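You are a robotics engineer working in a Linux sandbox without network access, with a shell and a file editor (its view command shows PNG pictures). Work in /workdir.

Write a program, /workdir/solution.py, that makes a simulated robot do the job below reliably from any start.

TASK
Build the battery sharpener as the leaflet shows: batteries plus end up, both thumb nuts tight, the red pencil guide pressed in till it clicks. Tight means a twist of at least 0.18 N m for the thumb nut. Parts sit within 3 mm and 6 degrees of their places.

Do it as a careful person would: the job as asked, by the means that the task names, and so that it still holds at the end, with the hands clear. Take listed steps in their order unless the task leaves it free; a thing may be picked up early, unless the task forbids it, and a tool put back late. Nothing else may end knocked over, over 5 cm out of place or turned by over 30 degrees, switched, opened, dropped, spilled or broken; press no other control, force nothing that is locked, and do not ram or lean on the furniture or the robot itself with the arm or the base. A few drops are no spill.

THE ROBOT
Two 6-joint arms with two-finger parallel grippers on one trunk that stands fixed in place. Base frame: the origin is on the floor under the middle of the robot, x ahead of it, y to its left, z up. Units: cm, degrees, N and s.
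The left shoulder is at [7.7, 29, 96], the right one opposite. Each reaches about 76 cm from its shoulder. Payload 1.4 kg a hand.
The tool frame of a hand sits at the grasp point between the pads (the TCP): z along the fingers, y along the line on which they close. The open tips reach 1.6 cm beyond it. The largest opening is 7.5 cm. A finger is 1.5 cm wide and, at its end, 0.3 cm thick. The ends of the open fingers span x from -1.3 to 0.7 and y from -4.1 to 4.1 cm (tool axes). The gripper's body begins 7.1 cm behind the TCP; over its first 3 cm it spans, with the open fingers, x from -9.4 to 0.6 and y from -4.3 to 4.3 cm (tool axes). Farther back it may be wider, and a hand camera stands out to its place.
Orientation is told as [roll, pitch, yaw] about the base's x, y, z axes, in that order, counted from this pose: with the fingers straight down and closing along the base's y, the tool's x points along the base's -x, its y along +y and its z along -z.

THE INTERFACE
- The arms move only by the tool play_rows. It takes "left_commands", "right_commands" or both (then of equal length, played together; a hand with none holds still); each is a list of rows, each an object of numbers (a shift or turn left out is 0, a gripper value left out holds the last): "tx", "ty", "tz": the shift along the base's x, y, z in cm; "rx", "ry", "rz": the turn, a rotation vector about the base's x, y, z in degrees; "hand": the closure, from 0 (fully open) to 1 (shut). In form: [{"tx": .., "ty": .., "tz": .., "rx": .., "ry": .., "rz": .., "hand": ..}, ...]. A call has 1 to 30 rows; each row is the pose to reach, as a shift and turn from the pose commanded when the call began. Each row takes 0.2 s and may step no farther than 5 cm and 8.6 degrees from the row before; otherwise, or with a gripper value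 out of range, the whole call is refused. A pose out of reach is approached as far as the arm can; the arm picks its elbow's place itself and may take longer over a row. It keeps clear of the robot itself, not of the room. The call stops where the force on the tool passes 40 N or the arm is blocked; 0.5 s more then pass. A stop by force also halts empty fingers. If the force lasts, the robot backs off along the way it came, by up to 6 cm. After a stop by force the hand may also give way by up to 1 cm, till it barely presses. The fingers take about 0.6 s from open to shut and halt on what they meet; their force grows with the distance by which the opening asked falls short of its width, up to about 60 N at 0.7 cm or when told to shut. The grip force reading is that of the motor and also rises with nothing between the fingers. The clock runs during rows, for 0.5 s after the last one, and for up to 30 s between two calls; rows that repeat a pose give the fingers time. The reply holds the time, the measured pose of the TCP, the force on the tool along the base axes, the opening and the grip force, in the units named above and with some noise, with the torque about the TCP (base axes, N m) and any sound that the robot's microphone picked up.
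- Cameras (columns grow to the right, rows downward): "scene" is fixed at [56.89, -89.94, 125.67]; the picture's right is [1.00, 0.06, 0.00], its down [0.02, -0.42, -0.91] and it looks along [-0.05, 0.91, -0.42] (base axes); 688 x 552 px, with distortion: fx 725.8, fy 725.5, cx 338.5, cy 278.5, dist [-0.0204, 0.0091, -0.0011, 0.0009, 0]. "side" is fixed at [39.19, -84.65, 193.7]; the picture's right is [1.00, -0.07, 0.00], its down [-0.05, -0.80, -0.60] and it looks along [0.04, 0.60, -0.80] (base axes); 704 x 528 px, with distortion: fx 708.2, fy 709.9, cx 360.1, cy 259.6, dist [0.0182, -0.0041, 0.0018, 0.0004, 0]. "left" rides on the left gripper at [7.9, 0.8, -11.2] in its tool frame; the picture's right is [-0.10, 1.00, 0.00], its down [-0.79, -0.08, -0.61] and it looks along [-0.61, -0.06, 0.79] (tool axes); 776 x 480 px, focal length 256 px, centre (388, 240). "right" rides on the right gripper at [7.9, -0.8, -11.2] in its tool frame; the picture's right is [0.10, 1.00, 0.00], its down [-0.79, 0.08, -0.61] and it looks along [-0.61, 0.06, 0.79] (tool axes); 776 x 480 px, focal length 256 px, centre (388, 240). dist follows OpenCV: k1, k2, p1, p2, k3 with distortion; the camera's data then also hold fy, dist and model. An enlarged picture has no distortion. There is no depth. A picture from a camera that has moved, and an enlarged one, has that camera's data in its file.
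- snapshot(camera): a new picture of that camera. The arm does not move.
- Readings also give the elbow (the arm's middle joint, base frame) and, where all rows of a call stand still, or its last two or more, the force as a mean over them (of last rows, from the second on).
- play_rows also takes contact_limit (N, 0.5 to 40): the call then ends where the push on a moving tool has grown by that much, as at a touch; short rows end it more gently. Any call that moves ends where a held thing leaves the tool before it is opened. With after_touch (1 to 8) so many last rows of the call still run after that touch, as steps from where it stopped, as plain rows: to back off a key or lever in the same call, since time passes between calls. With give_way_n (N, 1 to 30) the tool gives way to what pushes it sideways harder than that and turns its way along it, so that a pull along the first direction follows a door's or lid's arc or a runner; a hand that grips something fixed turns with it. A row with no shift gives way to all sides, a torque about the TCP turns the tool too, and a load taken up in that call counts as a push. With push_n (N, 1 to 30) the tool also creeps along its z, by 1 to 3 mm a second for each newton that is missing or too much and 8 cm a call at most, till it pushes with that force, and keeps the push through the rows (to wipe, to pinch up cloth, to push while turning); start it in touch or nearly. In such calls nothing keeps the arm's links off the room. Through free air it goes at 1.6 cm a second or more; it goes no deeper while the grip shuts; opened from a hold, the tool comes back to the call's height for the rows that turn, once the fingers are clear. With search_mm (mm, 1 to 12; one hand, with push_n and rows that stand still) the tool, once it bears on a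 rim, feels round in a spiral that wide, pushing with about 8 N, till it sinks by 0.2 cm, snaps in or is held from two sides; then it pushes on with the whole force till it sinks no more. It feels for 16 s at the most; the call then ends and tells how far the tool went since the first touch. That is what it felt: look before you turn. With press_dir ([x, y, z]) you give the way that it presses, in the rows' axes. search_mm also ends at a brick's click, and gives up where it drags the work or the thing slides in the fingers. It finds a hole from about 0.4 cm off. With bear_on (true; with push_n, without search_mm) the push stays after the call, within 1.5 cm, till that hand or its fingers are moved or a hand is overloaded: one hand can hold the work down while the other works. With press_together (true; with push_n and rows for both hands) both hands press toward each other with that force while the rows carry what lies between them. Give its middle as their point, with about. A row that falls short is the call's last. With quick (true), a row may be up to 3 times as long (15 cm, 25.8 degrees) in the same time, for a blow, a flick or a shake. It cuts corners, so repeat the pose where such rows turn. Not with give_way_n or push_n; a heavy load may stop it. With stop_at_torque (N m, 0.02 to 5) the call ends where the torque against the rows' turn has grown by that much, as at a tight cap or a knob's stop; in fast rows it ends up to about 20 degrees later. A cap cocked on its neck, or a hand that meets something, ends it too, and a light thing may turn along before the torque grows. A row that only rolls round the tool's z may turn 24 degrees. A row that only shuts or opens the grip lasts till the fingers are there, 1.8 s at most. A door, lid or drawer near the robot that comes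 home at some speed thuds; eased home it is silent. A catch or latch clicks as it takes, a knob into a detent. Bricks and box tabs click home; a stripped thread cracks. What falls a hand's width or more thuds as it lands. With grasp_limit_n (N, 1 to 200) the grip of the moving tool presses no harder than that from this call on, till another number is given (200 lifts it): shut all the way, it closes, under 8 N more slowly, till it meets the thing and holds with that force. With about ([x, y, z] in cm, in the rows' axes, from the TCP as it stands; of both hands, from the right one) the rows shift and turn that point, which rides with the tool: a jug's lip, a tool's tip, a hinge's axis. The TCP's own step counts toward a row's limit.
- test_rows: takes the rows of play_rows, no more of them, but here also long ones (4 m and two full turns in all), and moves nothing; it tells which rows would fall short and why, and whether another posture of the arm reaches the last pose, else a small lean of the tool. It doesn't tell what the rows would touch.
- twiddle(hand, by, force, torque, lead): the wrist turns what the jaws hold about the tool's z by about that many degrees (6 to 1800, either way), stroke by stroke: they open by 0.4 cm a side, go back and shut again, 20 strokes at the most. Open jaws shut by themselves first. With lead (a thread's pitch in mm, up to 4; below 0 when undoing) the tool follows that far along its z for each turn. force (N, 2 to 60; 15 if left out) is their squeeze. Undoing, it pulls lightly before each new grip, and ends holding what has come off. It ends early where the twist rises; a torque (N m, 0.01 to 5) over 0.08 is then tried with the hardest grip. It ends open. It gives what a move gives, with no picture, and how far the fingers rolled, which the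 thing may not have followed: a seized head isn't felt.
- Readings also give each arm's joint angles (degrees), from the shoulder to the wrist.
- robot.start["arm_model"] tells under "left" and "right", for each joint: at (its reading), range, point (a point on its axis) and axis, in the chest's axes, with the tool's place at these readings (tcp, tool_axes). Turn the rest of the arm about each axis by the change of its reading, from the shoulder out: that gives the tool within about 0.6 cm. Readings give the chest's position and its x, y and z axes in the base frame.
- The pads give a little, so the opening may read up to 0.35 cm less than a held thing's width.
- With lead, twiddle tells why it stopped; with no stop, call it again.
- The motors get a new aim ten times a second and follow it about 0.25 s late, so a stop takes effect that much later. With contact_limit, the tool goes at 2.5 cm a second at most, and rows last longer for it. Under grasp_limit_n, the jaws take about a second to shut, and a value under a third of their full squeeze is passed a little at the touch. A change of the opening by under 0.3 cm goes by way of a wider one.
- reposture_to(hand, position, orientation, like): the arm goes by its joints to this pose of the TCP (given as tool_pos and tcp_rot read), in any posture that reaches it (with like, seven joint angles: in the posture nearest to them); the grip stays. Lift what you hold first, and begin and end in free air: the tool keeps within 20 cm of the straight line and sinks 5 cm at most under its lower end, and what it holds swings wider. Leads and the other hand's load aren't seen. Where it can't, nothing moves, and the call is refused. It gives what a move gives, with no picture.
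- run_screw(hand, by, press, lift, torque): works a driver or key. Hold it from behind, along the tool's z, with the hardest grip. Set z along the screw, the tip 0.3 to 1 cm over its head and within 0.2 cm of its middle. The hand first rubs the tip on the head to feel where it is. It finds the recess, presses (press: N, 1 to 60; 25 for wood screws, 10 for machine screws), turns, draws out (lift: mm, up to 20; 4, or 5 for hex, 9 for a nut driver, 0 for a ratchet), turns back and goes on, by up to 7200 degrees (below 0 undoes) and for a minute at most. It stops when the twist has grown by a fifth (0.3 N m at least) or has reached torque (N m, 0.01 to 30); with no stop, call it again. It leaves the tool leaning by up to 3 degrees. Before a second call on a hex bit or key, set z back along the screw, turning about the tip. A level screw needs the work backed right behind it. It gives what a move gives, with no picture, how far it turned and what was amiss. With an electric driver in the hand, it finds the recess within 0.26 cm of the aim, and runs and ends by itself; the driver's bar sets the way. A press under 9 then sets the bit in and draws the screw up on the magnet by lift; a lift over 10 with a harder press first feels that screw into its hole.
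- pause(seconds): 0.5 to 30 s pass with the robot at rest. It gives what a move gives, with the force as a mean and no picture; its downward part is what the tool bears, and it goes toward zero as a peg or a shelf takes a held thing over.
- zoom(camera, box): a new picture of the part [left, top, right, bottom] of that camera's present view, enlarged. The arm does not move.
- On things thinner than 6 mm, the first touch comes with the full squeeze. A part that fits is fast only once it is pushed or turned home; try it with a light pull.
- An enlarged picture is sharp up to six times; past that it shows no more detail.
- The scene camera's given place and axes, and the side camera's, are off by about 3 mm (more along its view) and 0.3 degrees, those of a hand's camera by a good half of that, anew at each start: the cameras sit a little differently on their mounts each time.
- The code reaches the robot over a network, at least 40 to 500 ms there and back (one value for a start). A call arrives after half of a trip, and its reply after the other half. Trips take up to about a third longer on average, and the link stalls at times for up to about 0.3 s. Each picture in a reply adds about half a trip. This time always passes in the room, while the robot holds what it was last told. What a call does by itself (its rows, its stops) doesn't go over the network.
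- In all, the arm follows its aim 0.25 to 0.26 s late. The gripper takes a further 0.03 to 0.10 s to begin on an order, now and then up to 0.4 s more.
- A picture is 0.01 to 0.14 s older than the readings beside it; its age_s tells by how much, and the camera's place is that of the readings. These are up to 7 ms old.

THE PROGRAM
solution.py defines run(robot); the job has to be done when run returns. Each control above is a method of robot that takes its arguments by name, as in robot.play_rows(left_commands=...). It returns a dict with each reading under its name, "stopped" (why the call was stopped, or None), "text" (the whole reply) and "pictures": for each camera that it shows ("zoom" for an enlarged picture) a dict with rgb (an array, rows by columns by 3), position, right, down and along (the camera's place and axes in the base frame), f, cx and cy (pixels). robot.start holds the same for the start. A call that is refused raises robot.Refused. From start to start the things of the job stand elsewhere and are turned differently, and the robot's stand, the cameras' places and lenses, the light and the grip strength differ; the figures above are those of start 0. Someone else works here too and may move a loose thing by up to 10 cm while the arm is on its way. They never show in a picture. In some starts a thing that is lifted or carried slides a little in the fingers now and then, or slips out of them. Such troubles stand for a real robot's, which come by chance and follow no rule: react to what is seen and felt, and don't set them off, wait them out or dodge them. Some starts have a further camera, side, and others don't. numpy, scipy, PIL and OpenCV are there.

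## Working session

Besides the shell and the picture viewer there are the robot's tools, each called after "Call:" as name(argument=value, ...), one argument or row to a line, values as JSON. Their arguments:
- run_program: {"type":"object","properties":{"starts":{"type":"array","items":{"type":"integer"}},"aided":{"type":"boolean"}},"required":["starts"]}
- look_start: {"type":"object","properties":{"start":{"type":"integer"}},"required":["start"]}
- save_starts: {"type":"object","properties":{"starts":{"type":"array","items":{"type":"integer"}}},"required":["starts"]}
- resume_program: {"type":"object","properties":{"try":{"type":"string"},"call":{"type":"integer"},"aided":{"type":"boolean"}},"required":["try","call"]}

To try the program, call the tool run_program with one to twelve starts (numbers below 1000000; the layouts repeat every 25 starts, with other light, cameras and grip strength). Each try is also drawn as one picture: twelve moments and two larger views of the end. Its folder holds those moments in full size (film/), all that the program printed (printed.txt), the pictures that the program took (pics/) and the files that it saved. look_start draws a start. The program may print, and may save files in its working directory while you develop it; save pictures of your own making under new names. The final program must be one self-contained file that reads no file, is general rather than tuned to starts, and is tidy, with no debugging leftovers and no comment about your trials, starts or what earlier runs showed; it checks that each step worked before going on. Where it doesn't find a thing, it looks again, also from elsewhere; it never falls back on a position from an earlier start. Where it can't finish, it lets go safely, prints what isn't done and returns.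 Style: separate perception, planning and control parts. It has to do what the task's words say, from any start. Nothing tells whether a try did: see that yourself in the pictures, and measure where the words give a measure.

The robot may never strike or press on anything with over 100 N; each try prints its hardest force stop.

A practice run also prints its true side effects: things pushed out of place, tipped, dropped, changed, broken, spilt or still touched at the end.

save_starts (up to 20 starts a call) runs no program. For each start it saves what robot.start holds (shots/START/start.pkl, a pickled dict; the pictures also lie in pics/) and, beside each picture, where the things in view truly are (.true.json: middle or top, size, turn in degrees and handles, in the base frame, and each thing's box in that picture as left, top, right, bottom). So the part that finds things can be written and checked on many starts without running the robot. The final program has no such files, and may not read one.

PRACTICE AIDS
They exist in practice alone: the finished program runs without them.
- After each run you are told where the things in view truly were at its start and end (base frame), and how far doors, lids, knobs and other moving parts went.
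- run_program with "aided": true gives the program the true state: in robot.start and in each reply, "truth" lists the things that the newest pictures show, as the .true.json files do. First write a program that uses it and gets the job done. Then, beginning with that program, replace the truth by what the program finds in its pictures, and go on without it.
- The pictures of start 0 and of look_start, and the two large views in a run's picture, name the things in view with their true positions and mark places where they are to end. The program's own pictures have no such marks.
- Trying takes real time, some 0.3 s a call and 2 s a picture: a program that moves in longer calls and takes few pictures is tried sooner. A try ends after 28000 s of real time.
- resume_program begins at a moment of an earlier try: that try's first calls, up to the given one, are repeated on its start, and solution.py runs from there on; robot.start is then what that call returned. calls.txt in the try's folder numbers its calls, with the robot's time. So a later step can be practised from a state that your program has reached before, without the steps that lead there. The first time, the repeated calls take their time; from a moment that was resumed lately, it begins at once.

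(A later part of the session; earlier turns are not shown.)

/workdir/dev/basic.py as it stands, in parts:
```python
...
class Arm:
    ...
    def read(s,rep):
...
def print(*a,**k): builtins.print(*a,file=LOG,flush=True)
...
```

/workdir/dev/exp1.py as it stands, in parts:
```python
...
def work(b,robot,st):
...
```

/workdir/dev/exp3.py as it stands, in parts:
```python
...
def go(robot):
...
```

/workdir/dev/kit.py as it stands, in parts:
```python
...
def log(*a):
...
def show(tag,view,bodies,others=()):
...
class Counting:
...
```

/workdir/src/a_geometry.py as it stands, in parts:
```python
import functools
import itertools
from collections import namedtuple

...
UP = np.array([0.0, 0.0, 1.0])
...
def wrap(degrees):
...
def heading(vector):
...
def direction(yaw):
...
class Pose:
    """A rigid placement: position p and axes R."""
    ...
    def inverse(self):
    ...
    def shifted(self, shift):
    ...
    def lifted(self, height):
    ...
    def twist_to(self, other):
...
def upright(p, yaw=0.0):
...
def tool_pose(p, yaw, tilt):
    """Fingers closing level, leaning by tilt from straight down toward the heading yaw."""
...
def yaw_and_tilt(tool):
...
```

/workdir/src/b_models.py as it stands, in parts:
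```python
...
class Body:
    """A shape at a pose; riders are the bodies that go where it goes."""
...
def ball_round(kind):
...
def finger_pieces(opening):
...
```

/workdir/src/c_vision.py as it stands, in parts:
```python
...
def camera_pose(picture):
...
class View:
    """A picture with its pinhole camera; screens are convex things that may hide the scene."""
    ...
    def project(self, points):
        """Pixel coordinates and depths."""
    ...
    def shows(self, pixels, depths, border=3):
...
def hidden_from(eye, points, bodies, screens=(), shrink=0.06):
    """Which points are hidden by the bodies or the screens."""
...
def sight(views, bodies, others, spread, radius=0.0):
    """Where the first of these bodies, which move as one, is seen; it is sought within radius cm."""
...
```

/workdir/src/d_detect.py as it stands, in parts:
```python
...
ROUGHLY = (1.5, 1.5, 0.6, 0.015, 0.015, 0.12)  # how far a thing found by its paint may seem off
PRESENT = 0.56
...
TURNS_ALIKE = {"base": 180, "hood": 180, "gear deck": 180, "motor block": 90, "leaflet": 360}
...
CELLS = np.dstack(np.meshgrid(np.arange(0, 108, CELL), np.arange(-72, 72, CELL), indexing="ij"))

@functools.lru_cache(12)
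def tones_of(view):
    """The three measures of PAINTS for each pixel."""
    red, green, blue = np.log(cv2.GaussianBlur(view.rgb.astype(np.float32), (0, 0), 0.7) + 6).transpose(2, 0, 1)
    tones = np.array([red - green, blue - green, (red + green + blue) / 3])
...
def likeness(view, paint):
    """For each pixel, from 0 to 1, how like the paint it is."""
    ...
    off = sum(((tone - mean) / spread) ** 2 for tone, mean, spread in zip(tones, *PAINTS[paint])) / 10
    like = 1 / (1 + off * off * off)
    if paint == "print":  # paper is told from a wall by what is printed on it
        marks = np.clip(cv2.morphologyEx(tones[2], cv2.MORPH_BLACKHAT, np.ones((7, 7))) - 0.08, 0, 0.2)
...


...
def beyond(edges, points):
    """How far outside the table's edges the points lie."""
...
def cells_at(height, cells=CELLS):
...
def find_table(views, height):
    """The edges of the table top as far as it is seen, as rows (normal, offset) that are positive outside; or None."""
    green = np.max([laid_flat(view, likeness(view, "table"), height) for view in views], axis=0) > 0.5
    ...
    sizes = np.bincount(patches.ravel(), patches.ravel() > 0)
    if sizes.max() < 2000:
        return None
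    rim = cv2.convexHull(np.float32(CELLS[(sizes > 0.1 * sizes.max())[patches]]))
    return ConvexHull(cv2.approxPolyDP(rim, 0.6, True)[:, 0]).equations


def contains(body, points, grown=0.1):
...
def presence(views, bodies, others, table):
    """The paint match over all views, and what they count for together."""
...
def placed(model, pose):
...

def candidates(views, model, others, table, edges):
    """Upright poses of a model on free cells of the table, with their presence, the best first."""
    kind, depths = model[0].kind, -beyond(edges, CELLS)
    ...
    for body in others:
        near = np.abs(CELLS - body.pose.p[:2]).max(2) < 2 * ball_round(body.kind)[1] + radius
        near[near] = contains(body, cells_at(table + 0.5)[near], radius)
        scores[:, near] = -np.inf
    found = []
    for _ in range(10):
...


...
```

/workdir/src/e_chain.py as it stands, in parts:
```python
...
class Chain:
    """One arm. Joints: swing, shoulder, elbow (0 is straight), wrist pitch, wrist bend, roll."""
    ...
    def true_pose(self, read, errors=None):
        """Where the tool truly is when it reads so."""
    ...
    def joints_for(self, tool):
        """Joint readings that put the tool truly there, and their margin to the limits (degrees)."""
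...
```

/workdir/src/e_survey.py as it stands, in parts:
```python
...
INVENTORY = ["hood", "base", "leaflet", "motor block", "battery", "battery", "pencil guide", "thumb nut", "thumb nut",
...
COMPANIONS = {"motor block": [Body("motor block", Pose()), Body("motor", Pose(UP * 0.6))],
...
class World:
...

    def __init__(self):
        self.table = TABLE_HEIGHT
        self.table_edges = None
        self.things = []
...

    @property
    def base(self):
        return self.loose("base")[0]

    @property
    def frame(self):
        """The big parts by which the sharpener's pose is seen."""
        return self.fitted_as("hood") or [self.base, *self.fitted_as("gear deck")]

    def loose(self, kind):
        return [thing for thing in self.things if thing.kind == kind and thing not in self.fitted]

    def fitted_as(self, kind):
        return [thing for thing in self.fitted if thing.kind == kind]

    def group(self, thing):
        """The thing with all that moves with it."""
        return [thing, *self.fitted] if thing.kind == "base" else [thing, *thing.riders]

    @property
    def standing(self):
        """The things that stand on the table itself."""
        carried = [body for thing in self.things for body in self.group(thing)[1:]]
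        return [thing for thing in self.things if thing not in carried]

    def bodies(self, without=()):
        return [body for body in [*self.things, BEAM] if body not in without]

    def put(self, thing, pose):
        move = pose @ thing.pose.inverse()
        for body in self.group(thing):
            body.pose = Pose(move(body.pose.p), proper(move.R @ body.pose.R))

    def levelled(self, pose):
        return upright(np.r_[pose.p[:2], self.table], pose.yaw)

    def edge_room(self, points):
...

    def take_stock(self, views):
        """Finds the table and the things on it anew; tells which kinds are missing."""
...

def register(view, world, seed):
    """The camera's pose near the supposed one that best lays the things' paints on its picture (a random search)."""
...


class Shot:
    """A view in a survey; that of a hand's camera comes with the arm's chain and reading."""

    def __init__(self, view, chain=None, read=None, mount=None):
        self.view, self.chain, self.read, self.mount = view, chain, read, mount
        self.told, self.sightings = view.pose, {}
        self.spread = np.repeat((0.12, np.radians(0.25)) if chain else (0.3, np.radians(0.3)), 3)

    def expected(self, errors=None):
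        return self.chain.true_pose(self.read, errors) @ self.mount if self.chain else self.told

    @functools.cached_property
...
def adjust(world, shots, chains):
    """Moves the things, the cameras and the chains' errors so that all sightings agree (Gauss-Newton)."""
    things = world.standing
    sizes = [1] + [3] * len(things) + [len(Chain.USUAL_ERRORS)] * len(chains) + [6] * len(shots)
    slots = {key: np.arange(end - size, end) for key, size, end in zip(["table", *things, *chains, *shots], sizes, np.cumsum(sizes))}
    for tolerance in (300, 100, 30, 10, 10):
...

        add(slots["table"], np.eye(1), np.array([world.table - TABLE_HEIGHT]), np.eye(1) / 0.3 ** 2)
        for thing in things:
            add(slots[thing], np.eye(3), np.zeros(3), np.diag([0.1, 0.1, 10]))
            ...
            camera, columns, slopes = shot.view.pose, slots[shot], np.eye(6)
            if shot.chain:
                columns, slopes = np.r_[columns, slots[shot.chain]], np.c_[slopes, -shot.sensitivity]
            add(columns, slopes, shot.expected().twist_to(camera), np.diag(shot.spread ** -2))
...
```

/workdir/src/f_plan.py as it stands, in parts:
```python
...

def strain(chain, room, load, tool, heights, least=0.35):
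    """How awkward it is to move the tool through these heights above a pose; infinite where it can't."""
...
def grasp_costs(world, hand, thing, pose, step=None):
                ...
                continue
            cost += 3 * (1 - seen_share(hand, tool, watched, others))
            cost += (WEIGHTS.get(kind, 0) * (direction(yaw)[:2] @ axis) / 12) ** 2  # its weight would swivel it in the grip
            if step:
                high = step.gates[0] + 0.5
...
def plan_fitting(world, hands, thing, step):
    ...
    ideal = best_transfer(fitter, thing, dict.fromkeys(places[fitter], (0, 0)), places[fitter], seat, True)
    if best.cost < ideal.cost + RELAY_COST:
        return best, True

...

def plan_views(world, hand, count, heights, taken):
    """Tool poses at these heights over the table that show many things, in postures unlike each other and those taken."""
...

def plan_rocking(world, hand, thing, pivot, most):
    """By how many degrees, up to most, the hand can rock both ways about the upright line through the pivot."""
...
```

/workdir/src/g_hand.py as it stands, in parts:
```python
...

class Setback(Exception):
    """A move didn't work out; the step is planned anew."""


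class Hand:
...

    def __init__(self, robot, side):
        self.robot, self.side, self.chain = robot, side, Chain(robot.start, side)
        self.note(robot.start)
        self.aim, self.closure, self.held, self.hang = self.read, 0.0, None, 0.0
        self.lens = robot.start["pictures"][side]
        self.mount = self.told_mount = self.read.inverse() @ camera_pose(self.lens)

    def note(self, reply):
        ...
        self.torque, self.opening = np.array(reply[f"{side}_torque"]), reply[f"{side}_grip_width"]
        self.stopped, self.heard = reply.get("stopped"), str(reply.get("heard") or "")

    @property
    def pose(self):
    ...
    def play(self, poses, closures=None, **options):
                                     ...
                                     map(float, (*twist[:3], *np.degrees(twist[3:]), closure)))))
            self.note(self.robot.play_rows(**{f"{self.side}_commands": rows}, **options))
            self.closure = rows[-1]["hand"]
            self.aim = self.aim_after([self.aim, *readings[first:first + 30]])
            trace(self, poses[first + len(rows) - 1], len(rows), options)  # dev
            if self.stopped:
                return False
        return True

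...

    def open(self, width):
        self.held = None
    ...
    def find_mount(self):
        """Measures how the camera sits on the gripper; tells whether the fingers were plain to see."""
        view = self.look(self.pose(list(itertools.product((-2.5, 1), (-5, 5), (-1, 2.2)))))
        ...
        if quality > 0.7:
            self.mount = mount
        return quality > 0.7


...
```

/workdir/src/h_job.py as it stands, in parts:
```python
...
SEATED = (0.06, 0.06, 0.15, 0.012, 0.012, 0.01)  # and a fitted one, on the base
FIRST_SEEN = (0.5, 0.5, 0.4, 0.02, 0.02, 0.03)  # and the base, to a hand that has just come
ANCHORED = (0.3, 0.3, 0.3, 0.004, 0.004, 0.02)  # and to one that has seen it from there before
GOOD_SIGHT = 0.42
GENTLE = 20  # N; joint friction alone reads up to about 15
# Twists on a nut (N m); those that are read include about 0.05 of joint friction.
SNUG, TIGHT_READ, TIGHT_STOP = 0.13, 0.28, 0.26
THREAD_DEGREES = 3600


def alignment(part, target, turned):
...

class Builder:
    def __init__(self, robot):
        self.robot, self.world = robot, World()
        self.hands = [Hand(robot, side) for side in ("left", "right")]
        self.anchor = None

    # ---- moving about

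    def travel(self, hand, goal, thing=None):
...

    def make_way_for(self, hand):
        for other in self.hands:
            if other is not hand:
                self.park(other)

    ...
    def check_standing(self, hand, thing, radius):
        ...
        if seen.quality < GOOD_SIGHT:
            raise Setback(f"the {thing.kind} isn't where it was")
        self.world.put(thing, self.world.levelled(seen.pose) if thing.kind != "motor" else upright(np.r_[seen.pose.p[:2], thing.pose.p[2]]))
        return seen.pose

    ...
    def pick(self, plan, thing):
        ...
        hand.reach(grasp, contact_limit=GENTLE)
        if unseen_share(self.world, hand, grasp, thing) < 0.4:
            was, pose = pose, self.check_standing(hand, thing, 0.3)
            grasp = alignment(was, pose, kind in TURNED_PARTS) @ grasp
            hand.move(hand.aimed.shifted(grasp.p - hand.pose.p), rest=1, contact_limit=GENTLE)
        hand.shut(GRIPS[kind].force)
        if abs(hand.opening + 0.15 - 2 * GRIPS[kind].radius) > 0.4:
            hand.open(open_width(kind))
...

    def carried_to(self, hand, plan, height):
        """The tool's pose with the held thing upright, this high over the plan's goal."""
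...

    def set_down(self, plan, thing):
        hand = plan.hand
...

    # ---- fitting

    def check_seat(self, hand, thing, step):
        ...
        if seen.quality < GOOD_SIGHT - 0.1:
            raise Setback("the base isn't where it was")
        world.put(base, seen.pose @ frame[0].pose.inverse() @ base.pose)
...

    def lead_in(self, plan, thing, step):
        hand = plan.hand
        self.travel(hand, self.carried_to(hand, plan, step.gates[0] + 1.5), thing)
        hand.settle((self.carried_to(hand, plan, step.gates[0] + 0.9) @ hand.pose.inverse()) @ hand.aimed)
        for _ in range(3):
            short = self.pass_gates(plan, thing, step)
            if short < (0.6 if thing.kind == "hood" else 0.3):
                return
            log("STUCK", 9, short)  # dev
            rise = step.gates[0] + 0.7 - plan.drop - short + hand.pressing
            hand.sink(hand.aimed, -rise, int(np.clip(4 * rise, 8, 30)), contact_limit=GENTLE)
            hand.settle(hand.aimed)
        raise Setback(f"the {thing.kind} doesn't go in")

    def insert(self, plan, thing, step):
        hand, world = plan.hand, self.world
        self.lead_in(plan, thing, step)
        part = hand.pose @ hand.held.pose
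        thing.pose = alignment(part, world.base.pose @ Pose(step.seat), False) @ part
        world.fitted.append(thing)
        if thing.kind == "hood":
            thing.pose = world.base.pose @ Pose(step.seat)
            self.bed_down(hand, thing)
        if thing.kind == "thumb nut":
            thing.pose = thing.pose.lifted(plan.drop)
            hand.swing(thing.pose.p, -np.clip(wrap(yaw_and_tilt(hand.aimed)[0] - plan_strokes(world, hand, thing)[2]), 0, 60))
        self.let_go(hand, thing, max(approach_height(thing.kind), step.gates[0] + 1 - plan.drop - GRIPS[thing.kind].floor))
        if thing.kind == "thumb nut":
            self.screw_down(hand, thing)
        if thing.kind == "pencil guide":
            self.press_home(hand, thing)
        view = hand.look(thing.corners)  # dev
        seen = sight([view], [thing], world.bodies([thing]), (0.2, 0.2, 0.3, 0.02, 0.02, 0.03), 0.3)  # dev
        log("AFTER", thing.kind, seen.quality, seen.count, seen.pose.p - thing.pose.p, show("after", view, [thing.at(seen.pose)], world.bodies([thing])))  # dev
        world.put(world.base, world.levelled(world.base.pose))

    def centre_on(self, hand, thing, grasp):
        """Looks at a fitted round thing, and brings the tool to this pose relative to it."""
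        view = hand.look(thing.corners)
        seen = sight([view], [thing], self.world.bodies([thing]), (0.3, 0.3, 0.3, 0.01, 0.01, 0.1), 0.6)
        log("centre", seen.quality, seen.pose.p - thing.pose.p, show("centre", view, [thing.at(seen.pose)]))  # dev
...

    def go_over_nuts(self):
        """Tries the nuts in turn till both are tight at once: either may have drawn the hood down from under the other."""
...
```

View /tmp/a.png

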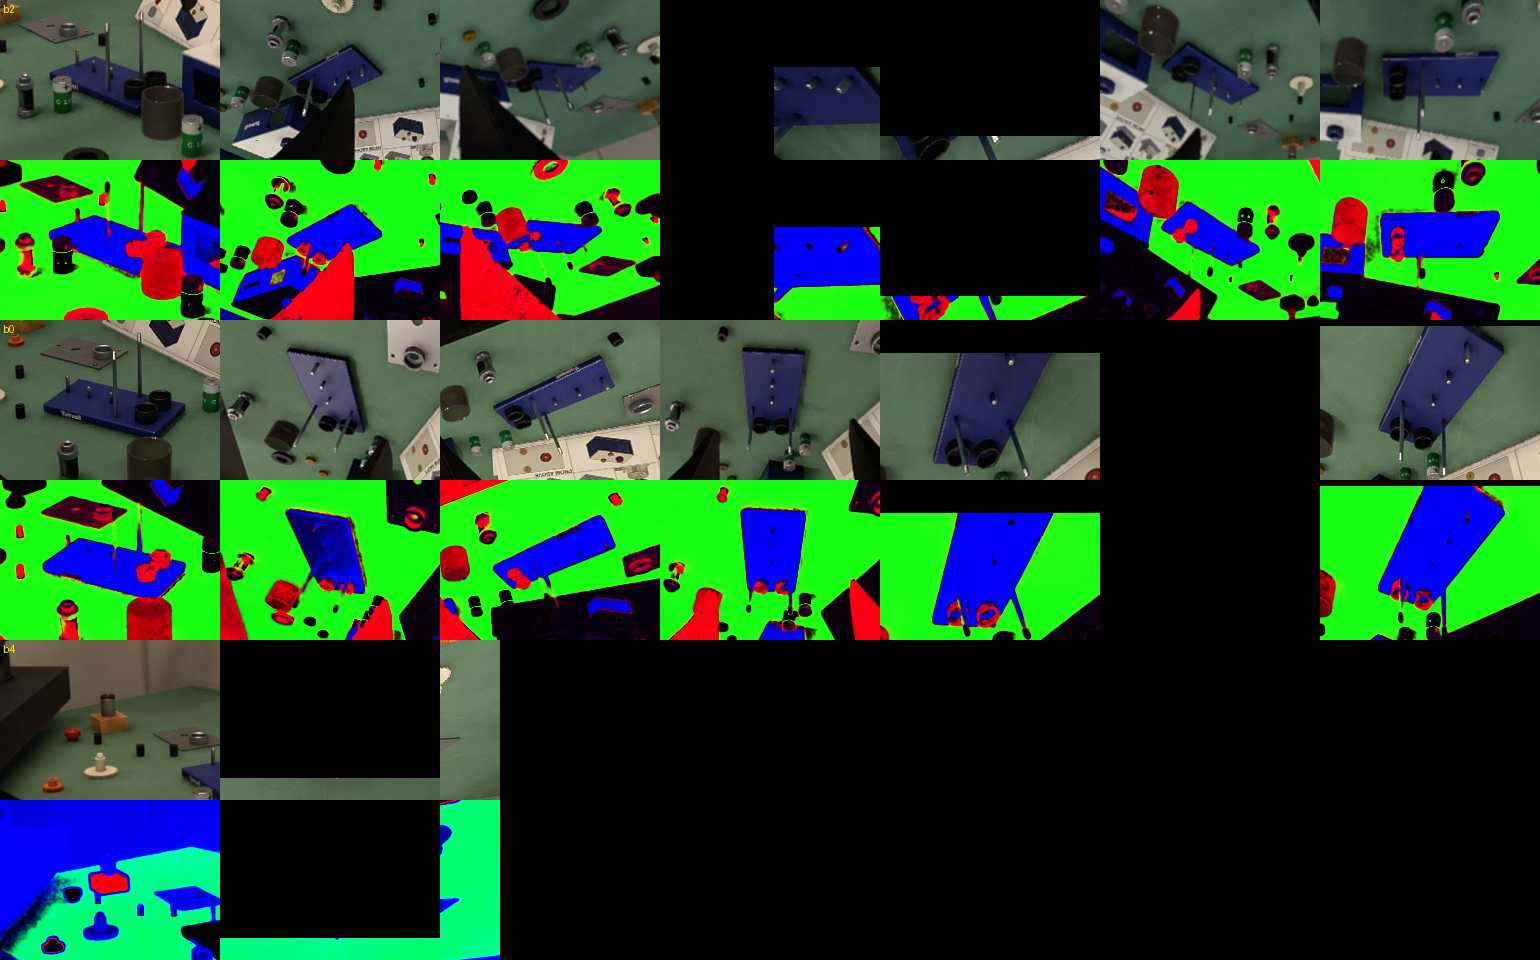

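```bash
cd /workdir; grep -h "mount" runs/02*/log.txt | cut -c1-40 | awk '{printf "%s ", $5}'; python3 - <<'E'
s=open('src/d_detect.py').read()
s=s.replace('''    like = 1 / (1 + off * off * off)
''','''    like = (1 if paint == "table" else 1 - likeness(view, "table")) / (1 + off * off * off)
''')
s=s.replace('''    return ConvexHull(cv2.approxPolyDP''','''    return ConvexHull(cv2.approxPolyDP''').replace('''    if sizes.max() < 2000:
        return None
''','''    if sizes.max() < 2000:
        return ANYWHERE
''').replace('that are positive outside; or None."""','that are positive outside."""')
s=s.replace('''

@functools.lru_cache(12)
def tones_of''','''ANYWHERE = ConvexHull(CELLS[::20, ::20].reshape(-1, 2)).equations


@functools.lru_cache(12)
def tones_of''',1)
a=s.index('    found = []')
s=s[:a]+'''    if near is not None:
        scores -= 0.004 * len(views) * np.linalg.norm(CELLS - near[:2], axis=2)
    found = []
    for _ in range(8):
        i, *cell = np.unravel_index(scores.argmax(), scores.shape)
        found.append(upright((*CELLS[tuple(cell)], table), yaws[i]))
        close = np.linalg.norm(CELLS - found[-1].p[:2], axis=2) < max(2.5, 0.4 * ball_round(kind)[1])
        scores[(abs(wrap(yaws - yaws[i])) < 25)[:, None, None] & close] = -np.inf
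    return found


def locate(views, model, others, table, edges, near=None):
    """The likeliest pose of a model on the table, if need be near a point, and its presence there."""
    flips = [upright((0, 0, 0), yaw) for yaw in ((0, 180) if TURNS_ALIKE.get(model[0].kind) == 180 else (0,))]
    poses = [pose @ flip for pose in candidates(views, model, others, table, edges, near) for flip in flips]
    scores = np.array([presence(views, placed(model, pose), others, table)[0] for pose in poses])
    best = np.argmax(scores - [0 if near is None else 0.004 * np.linalg.norm(pose.p - near) for pose in poses])
    if len(flips) == 1:
        return poses[best], scores[best]
    both = [poses[best] @ flip for flip in flips]
    seen = [[sight([view], placed(model[:1], way), others + placed(model[1:], way), ROUGHLY, 1.5) for way in both] for view in views]
    return both[np.argmax(np.sum([[one.quality * one.count ** 0.5 for one in pair] for pair in seen], axis=0))], scores[best]
'''
s=s.replace('''def candidates(views, model, others, table, edges):
    """Upright poses of a model on free cells of the table, with their presence, the best first."""''','''def candidates(views, model, others, table, edges, near):
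    """Some upright poses on free cells of the table at which the model may stand."""''')
s=s.replace('''        near = np.abs(CELLS - body.pose.p[:2]).max(2) < 2 * ball_round(body.kind)[1] + radius
        near[near] = contains(body, cells_at(table + 0.5)[near], radius)
        scores[:, near] = -np.inf
''','''        taken = np.abs(CELLS - body.pose.p[:2]).max(2) < 2 * ball_round(body.kind)[1] + radius
        taken[taken] = contains(body, cells_at(table + 0.5)[taken], radius)
        scores[:, taken] = -np.inf
''')
open('src/d_detect.py','w').write(s)

s=open('src/e_survey.py').read()
s=s.replace('self.table_edges = None','self.table_edges = ANYWHERE')
a=s.index('    def take_stock');b=s.index('def register')
s=s[:a]+'''    @property
    def missing(self):
        """The kinds, one for each piece, that haven't been found."""
        return list((Counter(INVENTORY) - Counter(thing.kind for thing in self.things)).elements())

    def find_missing(self, views):
        for kind in self.missing:
            model = COMPANIONS.get(kind, [Body(kind, Pose())])
            pose, score = locate(views, model, self.things, self.table, self.table_edges)
            SCORES.append((kind, round(float(score), 2)))  # dev
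            if score > PRESENT:
                first, *first.riders = placed(model, pose)
                self.things += [first, *first.riders]

    def find_moved(self, views, suspect):
        """Seeks the suspect, and whatever else isn't seen in its place; tells which things stay lost."""
        lost = []
        for thing in self.standing:
            group = self.group(thing)
            others = [body for body in self.things if body not in group]
            score, weight = presence(views, group, others, self.table)
            if thing is suspect or (weight > 0.4 and score < PRESENT + 0.06):
                spot = self.levelled(thing.pose) if thing.kind in TURNED_PARTS else upright((*thing.pose.p[:2], self.table))
                model = placed(group, spot.inverse())
                pose, better = locate(views, model, others, self.table, self.table_edges, spot.p)
                log("seek", thing.kind, score, weight, "->", better, thing.pose.p, pose.p, pose.yaw)  # dev
                if better > max(PRESENT, score + 0.03):
                    self.put(thing, pose @ model[0].pose)
                elif score < PRESENT:
                    lost.append(thing)
        return lost
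SCORES = []  # dev


'''+s[b:]
s=s.replace('''    """A view in a survey; that of a hand's camera comes with the arm's chain and reading."""

    def __init__(self, view, chain=None, read=None, mount=None):
        self.view, self.chain, self.read, self.mount = view, chain, read, mount
        self.told, self.sightings = view.pose, {}
        self.spread = np.repeat((0.12, np.radians(0.25)) if chain else (0.3, np.radians(0.3)), 3)

    def expected(self, errors=None):
        return self.chain.true_pose(self.read, errors) @ self.mount if self.chain else self.told
''','''    """A view in a survey, from a fixed camera or from that of a hand."""

    def __init__(self, view, hand=None):
        self.view, self.hand, self.chain, self.read = view, hand, hand and hand.chain, hand and hand.read
        self.told, self.sightings = view.pose, {}
        self.spread = np.repeat((0.12, np.radians(0.25)) if hand else (0.3, np.radians(0.3)), 3)

    def expected(self, errors=None):
        return self.chain.true_pose(self.read, errors) @ self.hand.mount if self.hand else self.told
''')
s=s.replace('''        add(slots["table"], np.eye(1), np.array([world.table - TABLE_HEIGHT]), np.eye(1) / 0.3 ** 2)
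''','''        if chains:
            add(slots["table"], np.eye(1), np.array([world.table - TABLE_HEIGHT]), np.eye(1) / 0.3 ** 2)
        else:
            add(slots["table"], np.eye(1), np.zeros(1), np.eye(1) * 1e8)
''').replace('''            if shot.chain:
                columns''','''            if shot.chain in chains:
                columns''').replace('''so that all sightings agree (Gauss-Newton)."""''','''so that all sightings agree (Gauss-Newton).

    Without chains, the table's height stays too.
    """''')
open('src/e_survey.py','w').write(s)
s=open('src/a_geometry.py').read()
s=s.replace('from collections import namedtuple','from collections import Counter, namedtuple')
open('src/a_geometry.py','w').write(s)

s=open('src/f_plan.py').read()
a=s.index('def plan_views');b=s.index('def plan_rocking')
s=s[:a]+'''def plan_views(world, hand, marks, count, heights, taken):
    """Tool poses at these heights over the table that show the marks between them, in postures unlike those taken."""
    chain, room, load = hand.chain, Room.of(world), Load.of(hand.opening)
    big = [body for body in world.bodies() if body.kind in ("hood", "leaflet", BEAM.kind)]

    def shown_from(tool):
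        view = hand.view_from(tool)
        screens = [piece.at(tool, 0.5) for piece in finger_pieces(hand.opening) + PALM[:2]]
        return (view.shows(*view.project(marks), 35) & (np.linalg.norm(marks - view.pose.p, axis=1) < heights[1] + 28)
                & ~hidden_from(view.pose.p, marks, big, screens))

    def posture(tool):
        return chain.joints_for(tool)[0] * (1, 1, 1, 1, 1, 0.3)

    middle, options = heading(marks.mean(0) - chain.foot), {}
    for stance in np.random.default_rng(len(taken)).uniform((middle - 75, 20, world.table + heights[0], -55, -10, 0),
                                                            (middle + 75, 60, world.table + heights[1], 55, 40, 0), (600, 6)):
        tool = pose_of(chain, stance)
        joints, margin = chain.joints_for(tool)
        over_table = world.edge_room(tool.p[None]) > (-12 if heights[0] > 25 else -2)
        if margin > 9 and over_table and tool.p[0] > 20 and -0.3 < tool.p[1] / chain.foot[1] < 1.6:
            shown = shown_from(tool)
            if shown.mean() > 0.15 and room.clearance(tool.lifted(-1), load) >= Room.FAR and room.arm_clearance(chain, joints) > 2:
                options[tool] = posture(tool), shown
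    postures, times, chosen = [posture(tool) for tool in taken], sum(shown_from(tool) for tool in taken), []
    for _ in range(min(count, len(options))):
        chosen.append(max(options, key=lambda tool: (options[tool][1] / (1 + times) ** 2).sum()
                          * np.linalg.norm(postures - options[tool][0], axis=1).min() ** (0.5 if heights[0] > 25 else 2)))
        postures, times = postures + [options[chosen[-1]][0]], times + options[chosen[-1]][1]
    return sorted(chosen, key=lambda tool: -tool.p[1] / chain.foot[1])


'''+s[b:]
open('src/f_plan.py','w').write(s)

s=open('src/g_hand.py').read()
s=s.replace('''    def __init__(self, robot, side):
        self.robot, self.side, self.chain = robot, side, Chain(robot.start, side)
''','''    def __init__(self, robot, side, world):
        self.robot, self.side, self.world, self.chain = robot, side, world, Chain(robot.start, side)
        self.clicks = 0
''')
s=s.replace('''        self.stopped, self.heard = reply.get("stopped"), str(reply.get("heard") or "")
''','''        self.stopped, self.heard = reply.get("stopped"), str(reply.get("heard") or "")
        self.clicks += "snap" in self.heard or "click" in self.heard
''')
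s=s.replace('''    def open(self, width):''','''    def travel(self, goal, thing=None):
        """Goes to the goal clear of everything, with the thing that it holds."""
        room = Room.of(self.world, self.world.group(thing) if thing else ())
        route = plan_route(self.chain, room, Load.of(self.opening, self.held), self.aimed, goal)
        if route is None:
            raise Setback("there is no clear way")
        if not self.follow(route):
            raise Setback(f"the arm stopped on its way ({self.stopped})")
        if not thing and np.linalg.norm(self.aim.twist_to(self.read) * (1, 1, 1, 20, 20, 20)) > 0.5:
            self.aim = self.read
            self.move(goal)

    def park(self):
        """Goes high up to its own side; where it finds no clear way, it first rises straight."""
        goal = tool_pose((29, 1.3 * self.chain.foot[1], self.world.table + 31), -0.5 * self.chain.foot[1], 20)
        for tries_left in range(4, -1, -1):
            try:
                return self.travel(goal) if np.linalg.norm(self.pose.p - goal.p) > 2 else None
            except Setback:
                if not tries_left:
                    raise
                self.move(self.pose.shifted(3 * UP - 0.5 * direction(heading(self.pose.p - self.chain.foot))), contact_limit=GENTLE)

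    def open(self, width):''')
s=s.replace('''

class Setback(''','''
GENTLE = 20  # N; joint friction alone reads up to about 15


class Setback(''')
s=s.replace('''        self.mount = self.told_mount = self.read.inverse() @ camera_pose(self.lens)
''','''        self.mount = self.told_mount = self.read.inverse() @ camera_pose(self.lens)
''')
s=s.replace('''; tells whether the fingers were plain to see."""''',''', if the fingers are plain to see."""''').replace('''            self.mount = mount
        return quality > 0.7
''','''            self.mount = mount
''')
s+='''

class Scout:
    """Looks the table over with all cameras."""

    HIGH, LOW = (31, 35), (9, 18)  # the hand's heights over the table: above everything, and as at work

    def __init__(self, robot, world, hands):
        self.robot, self.world, self.hands = robot, world, hands
        self.cameras = {name: None for name in ("scene", "side") if name in robot.start["pictures"]}

    def bulk(self, without=None):
        return [piece for hand in self.hands if hand is not without for piece in hand.chain.bulk(hand.read, hand.opening)]

    def fixed_shots(self):
        return [Shot(View.of(self.robot.snapshot(camera=name)["pictures"][name], pose, self.bulk()))
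                for name, pose in self.cameras.items()]

    def hand_shot(self, hand):
        view = hand.look()
        view.screens += self.bulk(hand)
        return Shot(view, hand)

    def tour(self, shots, hand, marks, count, heights):
        """Yields shots of the marks from new places, and parks the hand."""
        taken = [hand.chain.true_pose(shot.read) for shot in shots if shot.hand is hand]
        for tool in plan_views(self.world, hand, marks, count, heights, taken):
            try:
                hand.travel(tool)
            except Setback:
                continue
            hand.settle(tool)
            if hand.mount is hand.told_mount:
                hand.find_mount()
            yield self.hand_shot(hand)
        hand.park()

    def table_marks(self, middle, radius):
        points = cells_at(self.world.table + 1)[::8, ::8].reshape(-1, 3)
        near = points[np.linalg.norm((points - middle)[:, :2], axis=1) < radius]
        on_top = beyond(self.world.table_edges, near) < 2
        return near[on_top] if on_top.any() else near

    def take_in(self, shots, shot):
        shots.append(shot)
        shot.find_bearings(self.world)
        adjust(self.world, shots, [hand.chain for hand in self.hands])
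        shot.measure(self.world, 0.5)
        adjust(self.world, shots, [hand.chain for hand in self.hands])
        log("shot", shot.hand.side, len(shot.sightings), shot.told.twist_to(shot.view.pose) * [1, 1, 1, 57, 57, 57], show("shot", shot.view, [b for b in self.world.things if b.shape.edges]))  # dev

    def take_stock(self, shots):
        """Finds the table and all things on it anew."""
        world, views = self.world, [shot.view for shot in shots]
        world.table_edges, world.things = find_table(views, world.table), []
        world.find_missing(views)
        for radius in (1.5, 0.6):
            for shot in shots:
                shot.measure(world, radius)
            adjust(world, shots, [hand.chain for hand in self.hands])
        log("stock", world.missing, SCORES[-18:], show("stock", shots[0].view, [b for b in self.world.things if b.shape.edges]))  # dev

    def survey(self):
        """Finds the things, and measures on them how the hands differ from their readings."""
        world = self.world
        for hand in self.hands:
            hand.park()
            hand.find_mount()
        shots = self.fixed_shots()
        self.take_stock(shots)
        for hand in self.hands:
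            self.take_in(shots, self.hand_shot(hand))
        for _ in range(3):
            middle = np.median([thing.pose.p for thing in world.things] or [(50, 0, 0)], axis=0)
            for hand in self.hands:
                for shot in self.tour(shots, hand, self.table_marks(middle, 42), 2, self.HIGH):
                    self.take_in(shots, shot)
            self.take_stock(shots)
            if not world.missing:
                break
        if {"base", "hood", "leaflet"} & set(world.missing):
            raise Setback(f"can't find the {', '.join(world.missing)}")
        for hand in self.hands:
            marks = np.array([thing.pose(UP * (thing.height + 0.1)) for thing in world.things if thing.kind in GRIPS])
            for shot in self.tour(shots, hand, marks, 5, self.LOW):
                self.take_in(shots, shot)
        self.cameras = {name: shot.view.pose for name, shot in zip(self.cameras, shots)}
        log("WORLD", world.table, [(t.kind, *map(float, t.pose.p[:2].round(1)), round(t.pose.yaw)) for t in world.things])  # dev

    def look_again(self, suspect=None):
        """Makes sure of where everything stands, above all the suspect; what isn't found is sought from further places."""
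        world = self.world
        for hand in sorted(self.hands, key=lambda hand: hand.pose.p[2]):
            hand.park()
        shots, lost = self.fixed_shots() + [self.hand_shot(hand) for hand in self.hands], [suspect] if suspect else []
        for radius in (13, 25, 45):
            middle, radius = (lost[0].pose.p, radius) if lost else (world.base.pose.p, 45)
            hands = sorted(self.hands, key=lambda hand: np.linalg.norm(hand.chain.foot - middle))[:1 if radius < 20 else 2]
            for hand in hands if lost or world.missing else []:
                shots += self.tour(shots, hand, self.table_marks(middle, radius), 2, self.HIGH)
            world.find_missing([shot.view for shot in shots])
            lost = world.find_moved([shot.view for shot in shots], suspect)
            if not lost and not world.missing:
                break
        for radius in (1.5, 0.6):
            for shot in shots:
                shot.measure(world, radius)
            adjust(world, shots, [])
        log("AGAIN", [t.kind for t in lost], world.missing, [show("again", shot.view, [b for b in self.world.things if b.shape.edges]) for shot in shots])  # dev
'''
open('src/g_hand.py','w').write(s)

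s=open('src/h_job.py').read()
s=s.replace('GENTLE = 20  # N; joint friction alone reads up to about 15\n','')
a=s.index('class Builder:');b=s.index('    def make_way_for')
s=s[:a]+'''class Builder:
    def __init__(self, robot):
        self.robot, self.world = robot, World()
        self.hands = [Hand(robot, side, self.world) for side in ("left", "right")]
        self.scout = Scout(robot, self.world, self.hands)
        self.anchor = None

'''+s[b:]
import re
s=re.sub(r'self\.travel\(hand, ',r'hand.travel(',s).replace('self.park(other)','other.park()')
open('src/h_job.py','w').write(s)
E
sed -n '/def make_way_for/,/def check_seat/p' src/h_job.py | head -5
```

```text
left right left right left right left right left right left right r 25 left right left right left right left right r 25     def make_way_for(self, hand):
        for other in self.hands:
            if other is not hand:
                other.park()
```

```bash
cd /workdir; grep -h "mount" runs/02*/log.txt | grep -v amount | sed -e 's/.*mount//' | awk '{printf "%s ", $2}'; python3 - <<'E'
s=open('src/e_survey.py').read()
s=s.replace('''        return [thing, *self.fitted] if thing.kind == "base" else [thing, *thing.riders]
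''','''        if thing.kind == "base":
            return [thing, *self.fitted]
        return [thing, *(rider for rider in thing.riders if rider not in self.fitted)]
''')
s=s.replace('''    def levelled(self, pose):
        return upright(np.r_[pose.p[:2], self.table], pose.yaw)
''','''    def stand(self, thing, pose):
        """Notes that a thing stands upright at about this pose."""
        self.put(thing, upright((*pose.p[:2], self.table if thing in self.standing else thing.pose.p[2]), pose.yaw))

    def lose(self, thing, pose):
        """Notes that a thing has fallen from this pose."""
        for body in self.things:
            body.riders = [rider for rider in body.riders if rider is not thing]
        self.fitted = [body for body in self.fitted if body is not thing]
        self.stand(thing, pose)
''')
s=s.replace('if thing is suspect or (weight','if suspect in group or (weight')
s=s.replace('''                spot = self.levelled(thing.pose) if thing.kind in TURNED_PARTS else upright((*thing.pose.p[:2], self.table))
''','''                spot = upright((*thing.pose.p[:2], self.table), thing.pose.yaw)
''')
s=s.replace('''                    lost.append(thing)
        return lost
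''','''                    lost.append(thing)
        if suspect in self.fitted[-1:] and not lost:
            score, weight = presence(views, [suspect], [body for body in self.things if body is not suspect], self.table)
            if weight > 0.4 and score < 0.35:
                self.lose(suspect, suspect.pose)
                return self.find_moved(views, suspect)
        return lost
''')
open('src/e_survey.py','w').write(s)

s=open('src/f_plan.py').read()
s=s.replace('''            cost += 3 * (1 - seen_share(hand, tool, watched, others))
''','''            cost += 3 * (1 - seen_share(hand, tool, watched, others))
            cost += sum(4 * np.exp(-np.sum((tool.twist_to(bad) / (4, 4, 15, 0.3, 0.3, 0.3)) ** 2)) for bad in hand.bad_poses)
''')
s=s.replace('''    if best.cost < ideal.cost + RELAY_COST:
''','''    if best.cost < ideal.cost + RELAY_COST or thing not in world.standing:
''')
open('src/f_plan.py','w').write(s)

s=open('src/g_hand.py').read()
s=s.replace('''    """A move didn't work out; the step is planned anew."""
''','''    """A move didn't work out; the suspect, if any, may not be where it was thought to be."""

    def __init__(self, reason, suspect=None):
        super().__init__(reason)
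        self.suspect = suspect
''')
s=s.replace('        self.clicks = 0\n','        self.clicks, self.bad_poses = 0, []\n')
s=s.replace('''        if route is None:
            raise Setback''','''        if route is None:
            self.bad_poses.append(goal)
            raise Setback''')
s=s.replace('''            self.note(self.robot.play_rows(**{f"{self.side}_commands": rows}, **options))
''','''            try:
                self.note(self.robot.play_rows(**{f"{self.side}_commands": rows}, **options))
            except self.robot.Refused as refusal:
                raise Setback(f"a move was refused ({refusal})") from refusal
''')
s=s.replace('''            if self.stopped:
                return False
''','''            if self.held and self.opening < GRIPS[self.held.kind].radius:
                raise Setback(f"the {self.held.kind} slipped out of the hand")
            if self.stopped:
                return False
''')
open('src/g_hand.py','w').write(s)

s=open('src/h_job.py').read()
s=s.replace('''            raise Setback(f"the {thing.kind} isn't where it was")''','''            raise Setback(f"the {thing.kind} isn't where it was", thing)''').replace('''Setback("the base isn't where it was")''','''Setback("the base isn't where it was", base)''')
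s=s.replace('''        self.world.put(thing, self.world.levelled(seen.pose) if thing.kind != "motor" else upright(np.r_[seen.pose.p[:2], thing.pose.p[2]]))
''','''        self.world.stand(thing, seen.pose)
''')
a=s.index('        hand.shut(GRIPS[kind].force)\n');b=s.index('        if unseen_share(self.world, hand, grasp, thing) < 0.4:\n            self.check_held')
s=s[:a]+'''        self.close_on(hand, thing, pose)
        hand.move(grasp.lifted(lift_height(kind)), step=0.5, rest=1)
'''+s[b:]
s=s.replace('''    def carried_to''','''    def close_on(self, hand, thing, pose):
        """Grips a thing that is at this pose between the fingers."""
        hand.shut(GRIPS[thing.kind].force)
        if abs(hand.opening + 0.15 - 2 * GRIPS[thing.kind].radius) > 0.4:
            self.let_go(hand, thing, approach_height(thing.kind))
            raise Setback(f"the grip on the {thing.kind} missed", thing)
        hand.held = Body(thing.kind, hand.pose.inverse() @ pose)

    def carried_to''')
a=s.index('    def set_down');b=s.index('    # ---- fitting')
s=s[:a]+'''    def lower_and_let_go(self, hand, thing, depth):
        hand.move(hand.aimed.lifted(-depth - max(0, hand.aimed.p[2] - hand.pose.p[2])), step=0.25, rest=1, contact_limit=GENTLE)
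        self.world.stand(thing, hand.pose @ hand.held.pose)
        self.let_go(hand, thing, approach_height(thing.kind))

    def set_down(self, plan, thing):
        hand, height = plan.hand, lift_height(thing.kind)
        hand.travel(self.carried_to(hand, plan, height), thing)
        part = self.check_held(hand, thing, hand.look(self.held_corners(hand)), 0.5)
        hand.move(alignment(part, plan.goal.lifted(height - 0.8), thing.kind in TURNED_PARTS) @ hand.aimed)
        self.lower_and_let_go(hand, thing, height - 0.6)
        self.check_standing(hand, thing, 0.8)

    def put_back(self, plan, thing):
        """Empties the hand after a setback: the thing goes back to where it stood, else to a free spot."""
        world, hand = self.world, plan.hand
        spots = free_spots(world, thing, [thing.pose.yaw], lambda spot: np.linalg.norm(spot.p - thing.pose.p))
        for spot in itertools.chain([thing.pose], itertools.islice(spots, 3)):
            if hand.held is None:
                return
            part = hand.pose @ hand.held.pose
            if hand.opening < GRIPS[thing.kind].radius:
                world.lose(thing, part)
                return self.let_go(hand, thing, 2)
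            with contextlib.suppress(Setback):
                if thing.kind in STEP_OF and np.abs(world.base.pose.inverse()(part.p)[:2] / (10, 5)).max() < 1:
                    rise = world.table + max(s.seat[2] + s.gates[0] for s in STEPS if s.kind == thing.kind) + 1 - part.p[2]
                    hand.sink(hand.aimed, -max(rise, 0), 24, contact_limit=GENTLE)
                self.set_down(plan._replace(goal=spot), thing)
        if hand.held:
            self.lower_and_let_go(hand, thing, (hand.pose @ hand.held.pose).p[2] - world.table)

    def carry(self, plan, thing, deliver):
        """Takes a thing up and has it delivered; the hand is empty afterwards, whatever happens."""
        try:
            self.pick(plan, thing)
            deliver(plan, thing)
        except Setback as setback:
            log("SETBACK", setback)  # dev
            plan.hand.bad_poses.append(plan.hand.pose)
            setback.suspect = setback.suspect or thing
            self.put_back(plan, thing)
            raise

'''+s[b:]
a=s.index('    def lead_in');b=s.index('    def centre_on')
s=s[:a]+'''    def lead_in(self, plan, thing, step):
        hand = plan.hand
        for _ in range(3):
            short = self.pass_gates(plan, thing, step)
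            if short < (0.6 if thing.kind == "hood" else 0.3):
                return
            log("STUCK", 9, short)  # dev
            self.draw_up(hand, step.gates[0] + 0.7 - plan.drop - short + hand.pressing)
        raise Setback(f"the {thing.kind} doesn't go in")

    def draw_up(self, hand, rise):
        hand.sink(hand.aimed, -rise, int(np.clip(4 * rise, 8, 30)), contact_limit=GENTLE)
        hand.settle(hand.aimed)

    def release(self, plan, thing, step):
        """Lets go of a thing on its seat."""
        hand, world = plan.hand, self.world
        part, seat = hand.pose @ hand.held.pose, world.base.pose @ Pose(step.seat)
        thing.pose = seat if thing.kind in TURNED_PARTS else alignment(part, seat, False) @ part
        world.fitted.append(thing)
        if thing.kind == "hood":
            self.bed_down(hand, thing)
        if thing.kind in ("thumb nut", "pencil guide"):
            thing.pose = thing.pose.lifted(plan.drop)
        if thing.kind == "thumb nut":
            hand.swing(thing.pose.p, -np.clip(wrap(yaw_and_tilt(hand.aimed)[0] - plan_strokes(world, hand, thing)[2]), 0, 60))
        self.let_go(hand, thing, max(approach_height(thing.kind), step.gates[0] + 1 - plan.drop - GRIPS[thing.kind].floor))

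    def check_fitted(self, hand, thing):
        """How far over its place on the base a thing is seen, once it has been let go."""
        world = self.world
        frame = [body for body in world.frame if body is not thing] or [world.base]
        for attempt in range(2):
            wide, close = hand.look(np.vstack([frame[0].corners, thing.corners])), hand.look(thing.corners)
            under = sight([wide], frame, world.bodies(frame), FIRST_SEEN, 0.8)
            if under.quality > GOOD_SIGHT:
                world.put(world.base, under.pose @ frame[0].pose.inverse() @ world.base.pose)
            seen = max((sight([close], [thing.at(thing.pose.lifted(rise))], world.bodies([thing]), FITTED, 0.3)
                        for rise in (0, 0.7, 1.5)), key=lambda one: one.quality)
            log("AFTER", thing.kind, under.quality, seen.quality, seen.count, seen.pose.p - thing.pose.p, show("after", close, [thing.at(seen.pose)], world.bodies([thing])))  # dev
            rise = seen.pose.p[2] - thing.pose.p[2]
            if seen.quality > GOOD_SIGHT and (rise < SEATED_WITHIN or attempt):
                return rise
            if not attempt:
                hand.travel(plan_vantage(world, hand, thing, hand.aimed.lifted(2)))
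        raise Setback(f"the {thing.kind} isn't seen in its place", thing)

    def insert(self, plan, thing):
        hand, world = plan.hand, self.world
        step = STEPS[len(world.fitted)]
        hand.travel(self.carried_to(hand, plan, step.gates[0] + 1.5), thing)
        hand.settle((self.carried_to(hand, plan, step.gates[0] + 0.9) @ hand.pose.inverse()) @ hand.aimed)
        for tries_left in (2, 1, 0):
            self.lead_in(plan, thing, step)
            held, grip = hand.held, hand.pose
            self.release(plan, thing, step)
            rise = self.check_fitted(hand, thing)
            if rise < SEATED_WITHIN or thing.kind in ("hood", "thumb nut", "pencil guide"):
                return world.stand(world.base, world.base.pose)
            if tries_left:
                part = thing.pose.lifted(rise)
                grasp = alignment(grip @ held.pose, part, thing.kind in TURNED_PARTS) @ grip
                hand.open(open_width(thing.kind, 0.5))
                hand.travel(grasp.lifted(approach_height(thing.kind)))
                hand.reach(grasp, contact_limit=GENTLE)
                self.close_on(hand, thing, part)
                thing.pose = world.fitted.pop().pose.lifted(0)
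                self.draw_up(hand, step.gates[0] + 0.7 - rise)
        raise Setback(f"the {thing.kind} doesn't stay on its seat", thing)

'''+s[b:]
s=s.replace('''                thing.pose = world.fitted.pop().pose.lifted(0)
''','''                world.fitted.pop().pose = origin
''').replace('''        step = STEPS[len(world.fitted)]
''','''        step, origin = STEPS[len(world.fitted)], thing.pose
''')
s=s.replace('''FIRST_SEEN = (''','''FITTED = (0.1, 0.1, 0.3, 0.03, 0.03, 0.03)  # and one that has just been let go there
FIRST_SEEN = (''').replace('GOOD_SIGHT = 0.42\n','GOOD_SIGHT = 0.42\nSEATED_WITHIN = 0.45\n')
a=s.index('    def go_over_nuts')
s=s[:a]+'''    def tighten(self, nut, snug=False):
        hand = nut_hand(self.world, self.hands, nut)
        self.make_way_for(hand)
        return self.screw_down(hand, nut, snug)

    def go_over_nuts(self):
        """Tries the nuts in turn till both are tight at once: either may have drawn the hood down from under the other."""
        strokes = []
        for nut in 3 * self.world.fitted_as("thumb nut"):
            strokes.append(self.tighten(nut, snug=True))
            if strokes[-2:] == [1, 1]:
                return
        raise Setback("the nuts don't stay tight")

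    def press_home(self):
        """Presses on the pencil guide with the shut fingertips till it clicks, and then firmly."""
        world, guide = self.world, self.world.fitted[-1]
        hand, tips = plan_press(world, self.hands, guide)
        self.make_way_for(hand)
        hand.open(0.0)
        hand.travel((upright(guide.pose.p) @ tips).lifted(2.5))
        for most in (3.0, 3.6):
            self.centre_on(hand, guide, tips.lifted(1.0))
            self.centre_on(hand, guide, tips.lifted(0.3))
            hand.hang, clicks = hand.pose.p[2] - hand.aimed.p[2], hand.clicks
            while hand.move(hand.aimed.lifted(-0.5), step=0.2, rest=2) and hand.pressing < (1.4 if hand.clicks > clicks else most):
                if hand.pose.p[2] < guide.pose.p[2]:
                    break
            hand.move(hand.pose.lifted(2.5))
            guide.pose = world.base.pose @ Pose(STEPS[-1].seat)
            log("CLICK", hand.clicks - clicks)  # dev
            if self.check_fitted(hand, guide) < (SEATED_WITHIN if hand.clicks > clicks else 0.12):
                return
        raise Setback("the pencil guide doesn't click in", guide)

    # ---- the whole job

    def fit_next(self):
        world = self.world
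        step = STEPS[len(world.fitted)]
        if not world.loose(step.kind):
            raise Setback(f"the {step.kind} can't be found")
        move = None if world.fitted_as("cutter head") else plan_base_move(world, self.hands, 3)
        if move:
            log("== base to", move.goal.p, move.goal.yaw, move.hand.side, move.cost, yaw_and_tilt(world.base.pose @ move.grasp))  # dev
            self.carry(move, world.base, self.set_down)
        thing = world.loose(step.kind)[0]
        for _ in range(4):
            plan, direct = plan_fitting(world, self.hands, thing, step)
            if plan.grasp is None:
                break
            log("==", step.kind, "direct" if direct else plan.goal.p, plan.hand.side, plan.cost, np.round(yaw_and_tilt(thing.pose @ plan.grasp)), np.round(yaw_and_tilt(plan.goal @ plan.grasp)), plan.drop)  # dev
            self.carry(plan, thing, self.insert if direct else self.set_down)
            if direct:
                return
        raise Setback(f"no hand can bring the {step.kind} to its place", thing)

    def tasks(self):
        """The job's tasks in their order: what each is, its action, and how many parts are to be on the base before it."""
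        yield "find the parts", self.scout.survey, 0
        for count, step in enumerate(STEPS):
            yield f"fit the {step.kind}", self.fit_next, count
            if step.kind == "thumb nut":
                yield "tighten that thumb nut", lambda: self.tighten(self.world.fitted[-1]), count + 1
            if step is STEP_OF["thumb nut"]:
                yield "try both thumb nuts", self.go_over_nuts, count + 1
        yield "press the pencil guide in", self.press_home, len(STEPS)

    def withdraw(self):
        """Takes both hands away from the work."""
        for hand in sorted(self.hands, key=lambda hand: hand.pose.p[2]):
            with contextlib.suppress(Setback):
                if hand.pose.p[2] < self.world.table + 20:
                    hand.move(hand.pose.lifted(2.5), contact_limit=GENTLE)
                hand.park()
                hand.open(MOST_OPEN)

    def build(self):
        """Works through the tasks, looking round anew after each setback; tells what is left undone, and why."""
        tasks, at, setbacks = list(self.tasks()), 0, Counter()
        while at < len(tasks):
            try:
                log("########", tasks[at][0])  # dev
                tasks[at][1]()
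                at += 1
            except Setback as setback:
                log("SETBACK!", setback)  # dev
                setbacks[at] += 1
                self.withdraw()
                if setbacks[at] >= TRIES:
                    return [name for name, _, _ in tasks[at:]], setback
                if at:
                    with contextlib.suppress(Setback):
                        self.scout.look_again(setback.suspect)
                    while tasks[at][2] > len(self.world.fitted):
                        at -= 1
                    at += tasks[at][1] == self.fit_next and tasks[at][2] < len(self.world.fitted)
        self.withdraw()
        return [], None


def run(robot):
    undone, reason = Builder(robot).build()
    print(f"Stopped, as {reason}. Not done: {'; '.join(undone)}." if undone else "The sharpener is built.")
'''
s=s.replace('''        if thing.kind == "thumb nut":
            self.screw_down(hand, thing)
''','')
s=s.replace('THREAD_DEGREES = 3600\n','THREAD_DEGREES = 3600\nTRIES = 5\n')
open('src/h_job.py','w').write(s)
s=open('src/f_plan.py').read()
s=s.replace('''def strain(''','''def lift_height(kind):
    """How far a thing is lifted straight up; the motor's pinion stands in a hole."""
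    return 3.0 if kind == "motor" else 1.5


def strain(''')
s+='''

def plan_press(world, hands, thing):
    """A hand, and its pose relative to an upright thing, with the shut fingertips on the middle of its top."""
    room, load, options = Room.of(world, [thing]), Load.of(0.0), []
    for hand, yaw, tilt in itertools.product(hands, YAWS, (0, 7, 14, 21, 28, 35)):
        tips = tool_pose((0, 0, 0), yaw, tilt)
        tips = tips.shifted(UP * thing.height - tips((0, 0, 1.65)))
        cost = strain(hand.chain, room, load, upright(thing.pose.p) @ tips, [-0.5, 3]) + ((tilt - 7) / 10) ** 2
        options.append((cost + 0.03 * np.linalg.norm(hand.pose.p - thing.pose.p), hand, tips))
    return min(options, key=lambda option: option[0])[1:]
'''
open('src/f_plan.py','w').write(s)
s=open('src/a_geometry.py').read()
s=s.replace('import functools','import contextlib\nimport functools')
open('src/a_geometry.py','w').write(s)
E
cat > dev/full.py <<'E'
"""The whole program with logging."""
from kit import *
import kit,traceback,h_job
def run(robot):
    LOG[0]=open('log.txt','a')
    try: h_job.run(Counting(robot))
    except Exception: log(traceback.format_exc());print('ERROR',traceback.format_exc()[-300:])
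    log('##### end cpu',time.process_time(),'rss',__import__('resource').getrusage(0).ru_maxrss//1000)
E
printf "import sys;sys.path.insert(0,'/workdir/dev')\nfrom full import *\n" > solution.py
python3 -m pyflakes --version 2>&1 | head -1; cd src && python3 -c "
import sys;sys.path[:0]=['/workdir/dev']
import full"; grep -n "levelled\|fixtures\|\.room(" *.py
```

```text
0.88 0.90 0.86 0.89 0.89 0.88 0.89 0.82 0.90 0.86 0.90 0.86 0.89 0.86 0.86 0.86 0.89 0.89 0.89 0.87 
python3.13: No module named pyflakes
```

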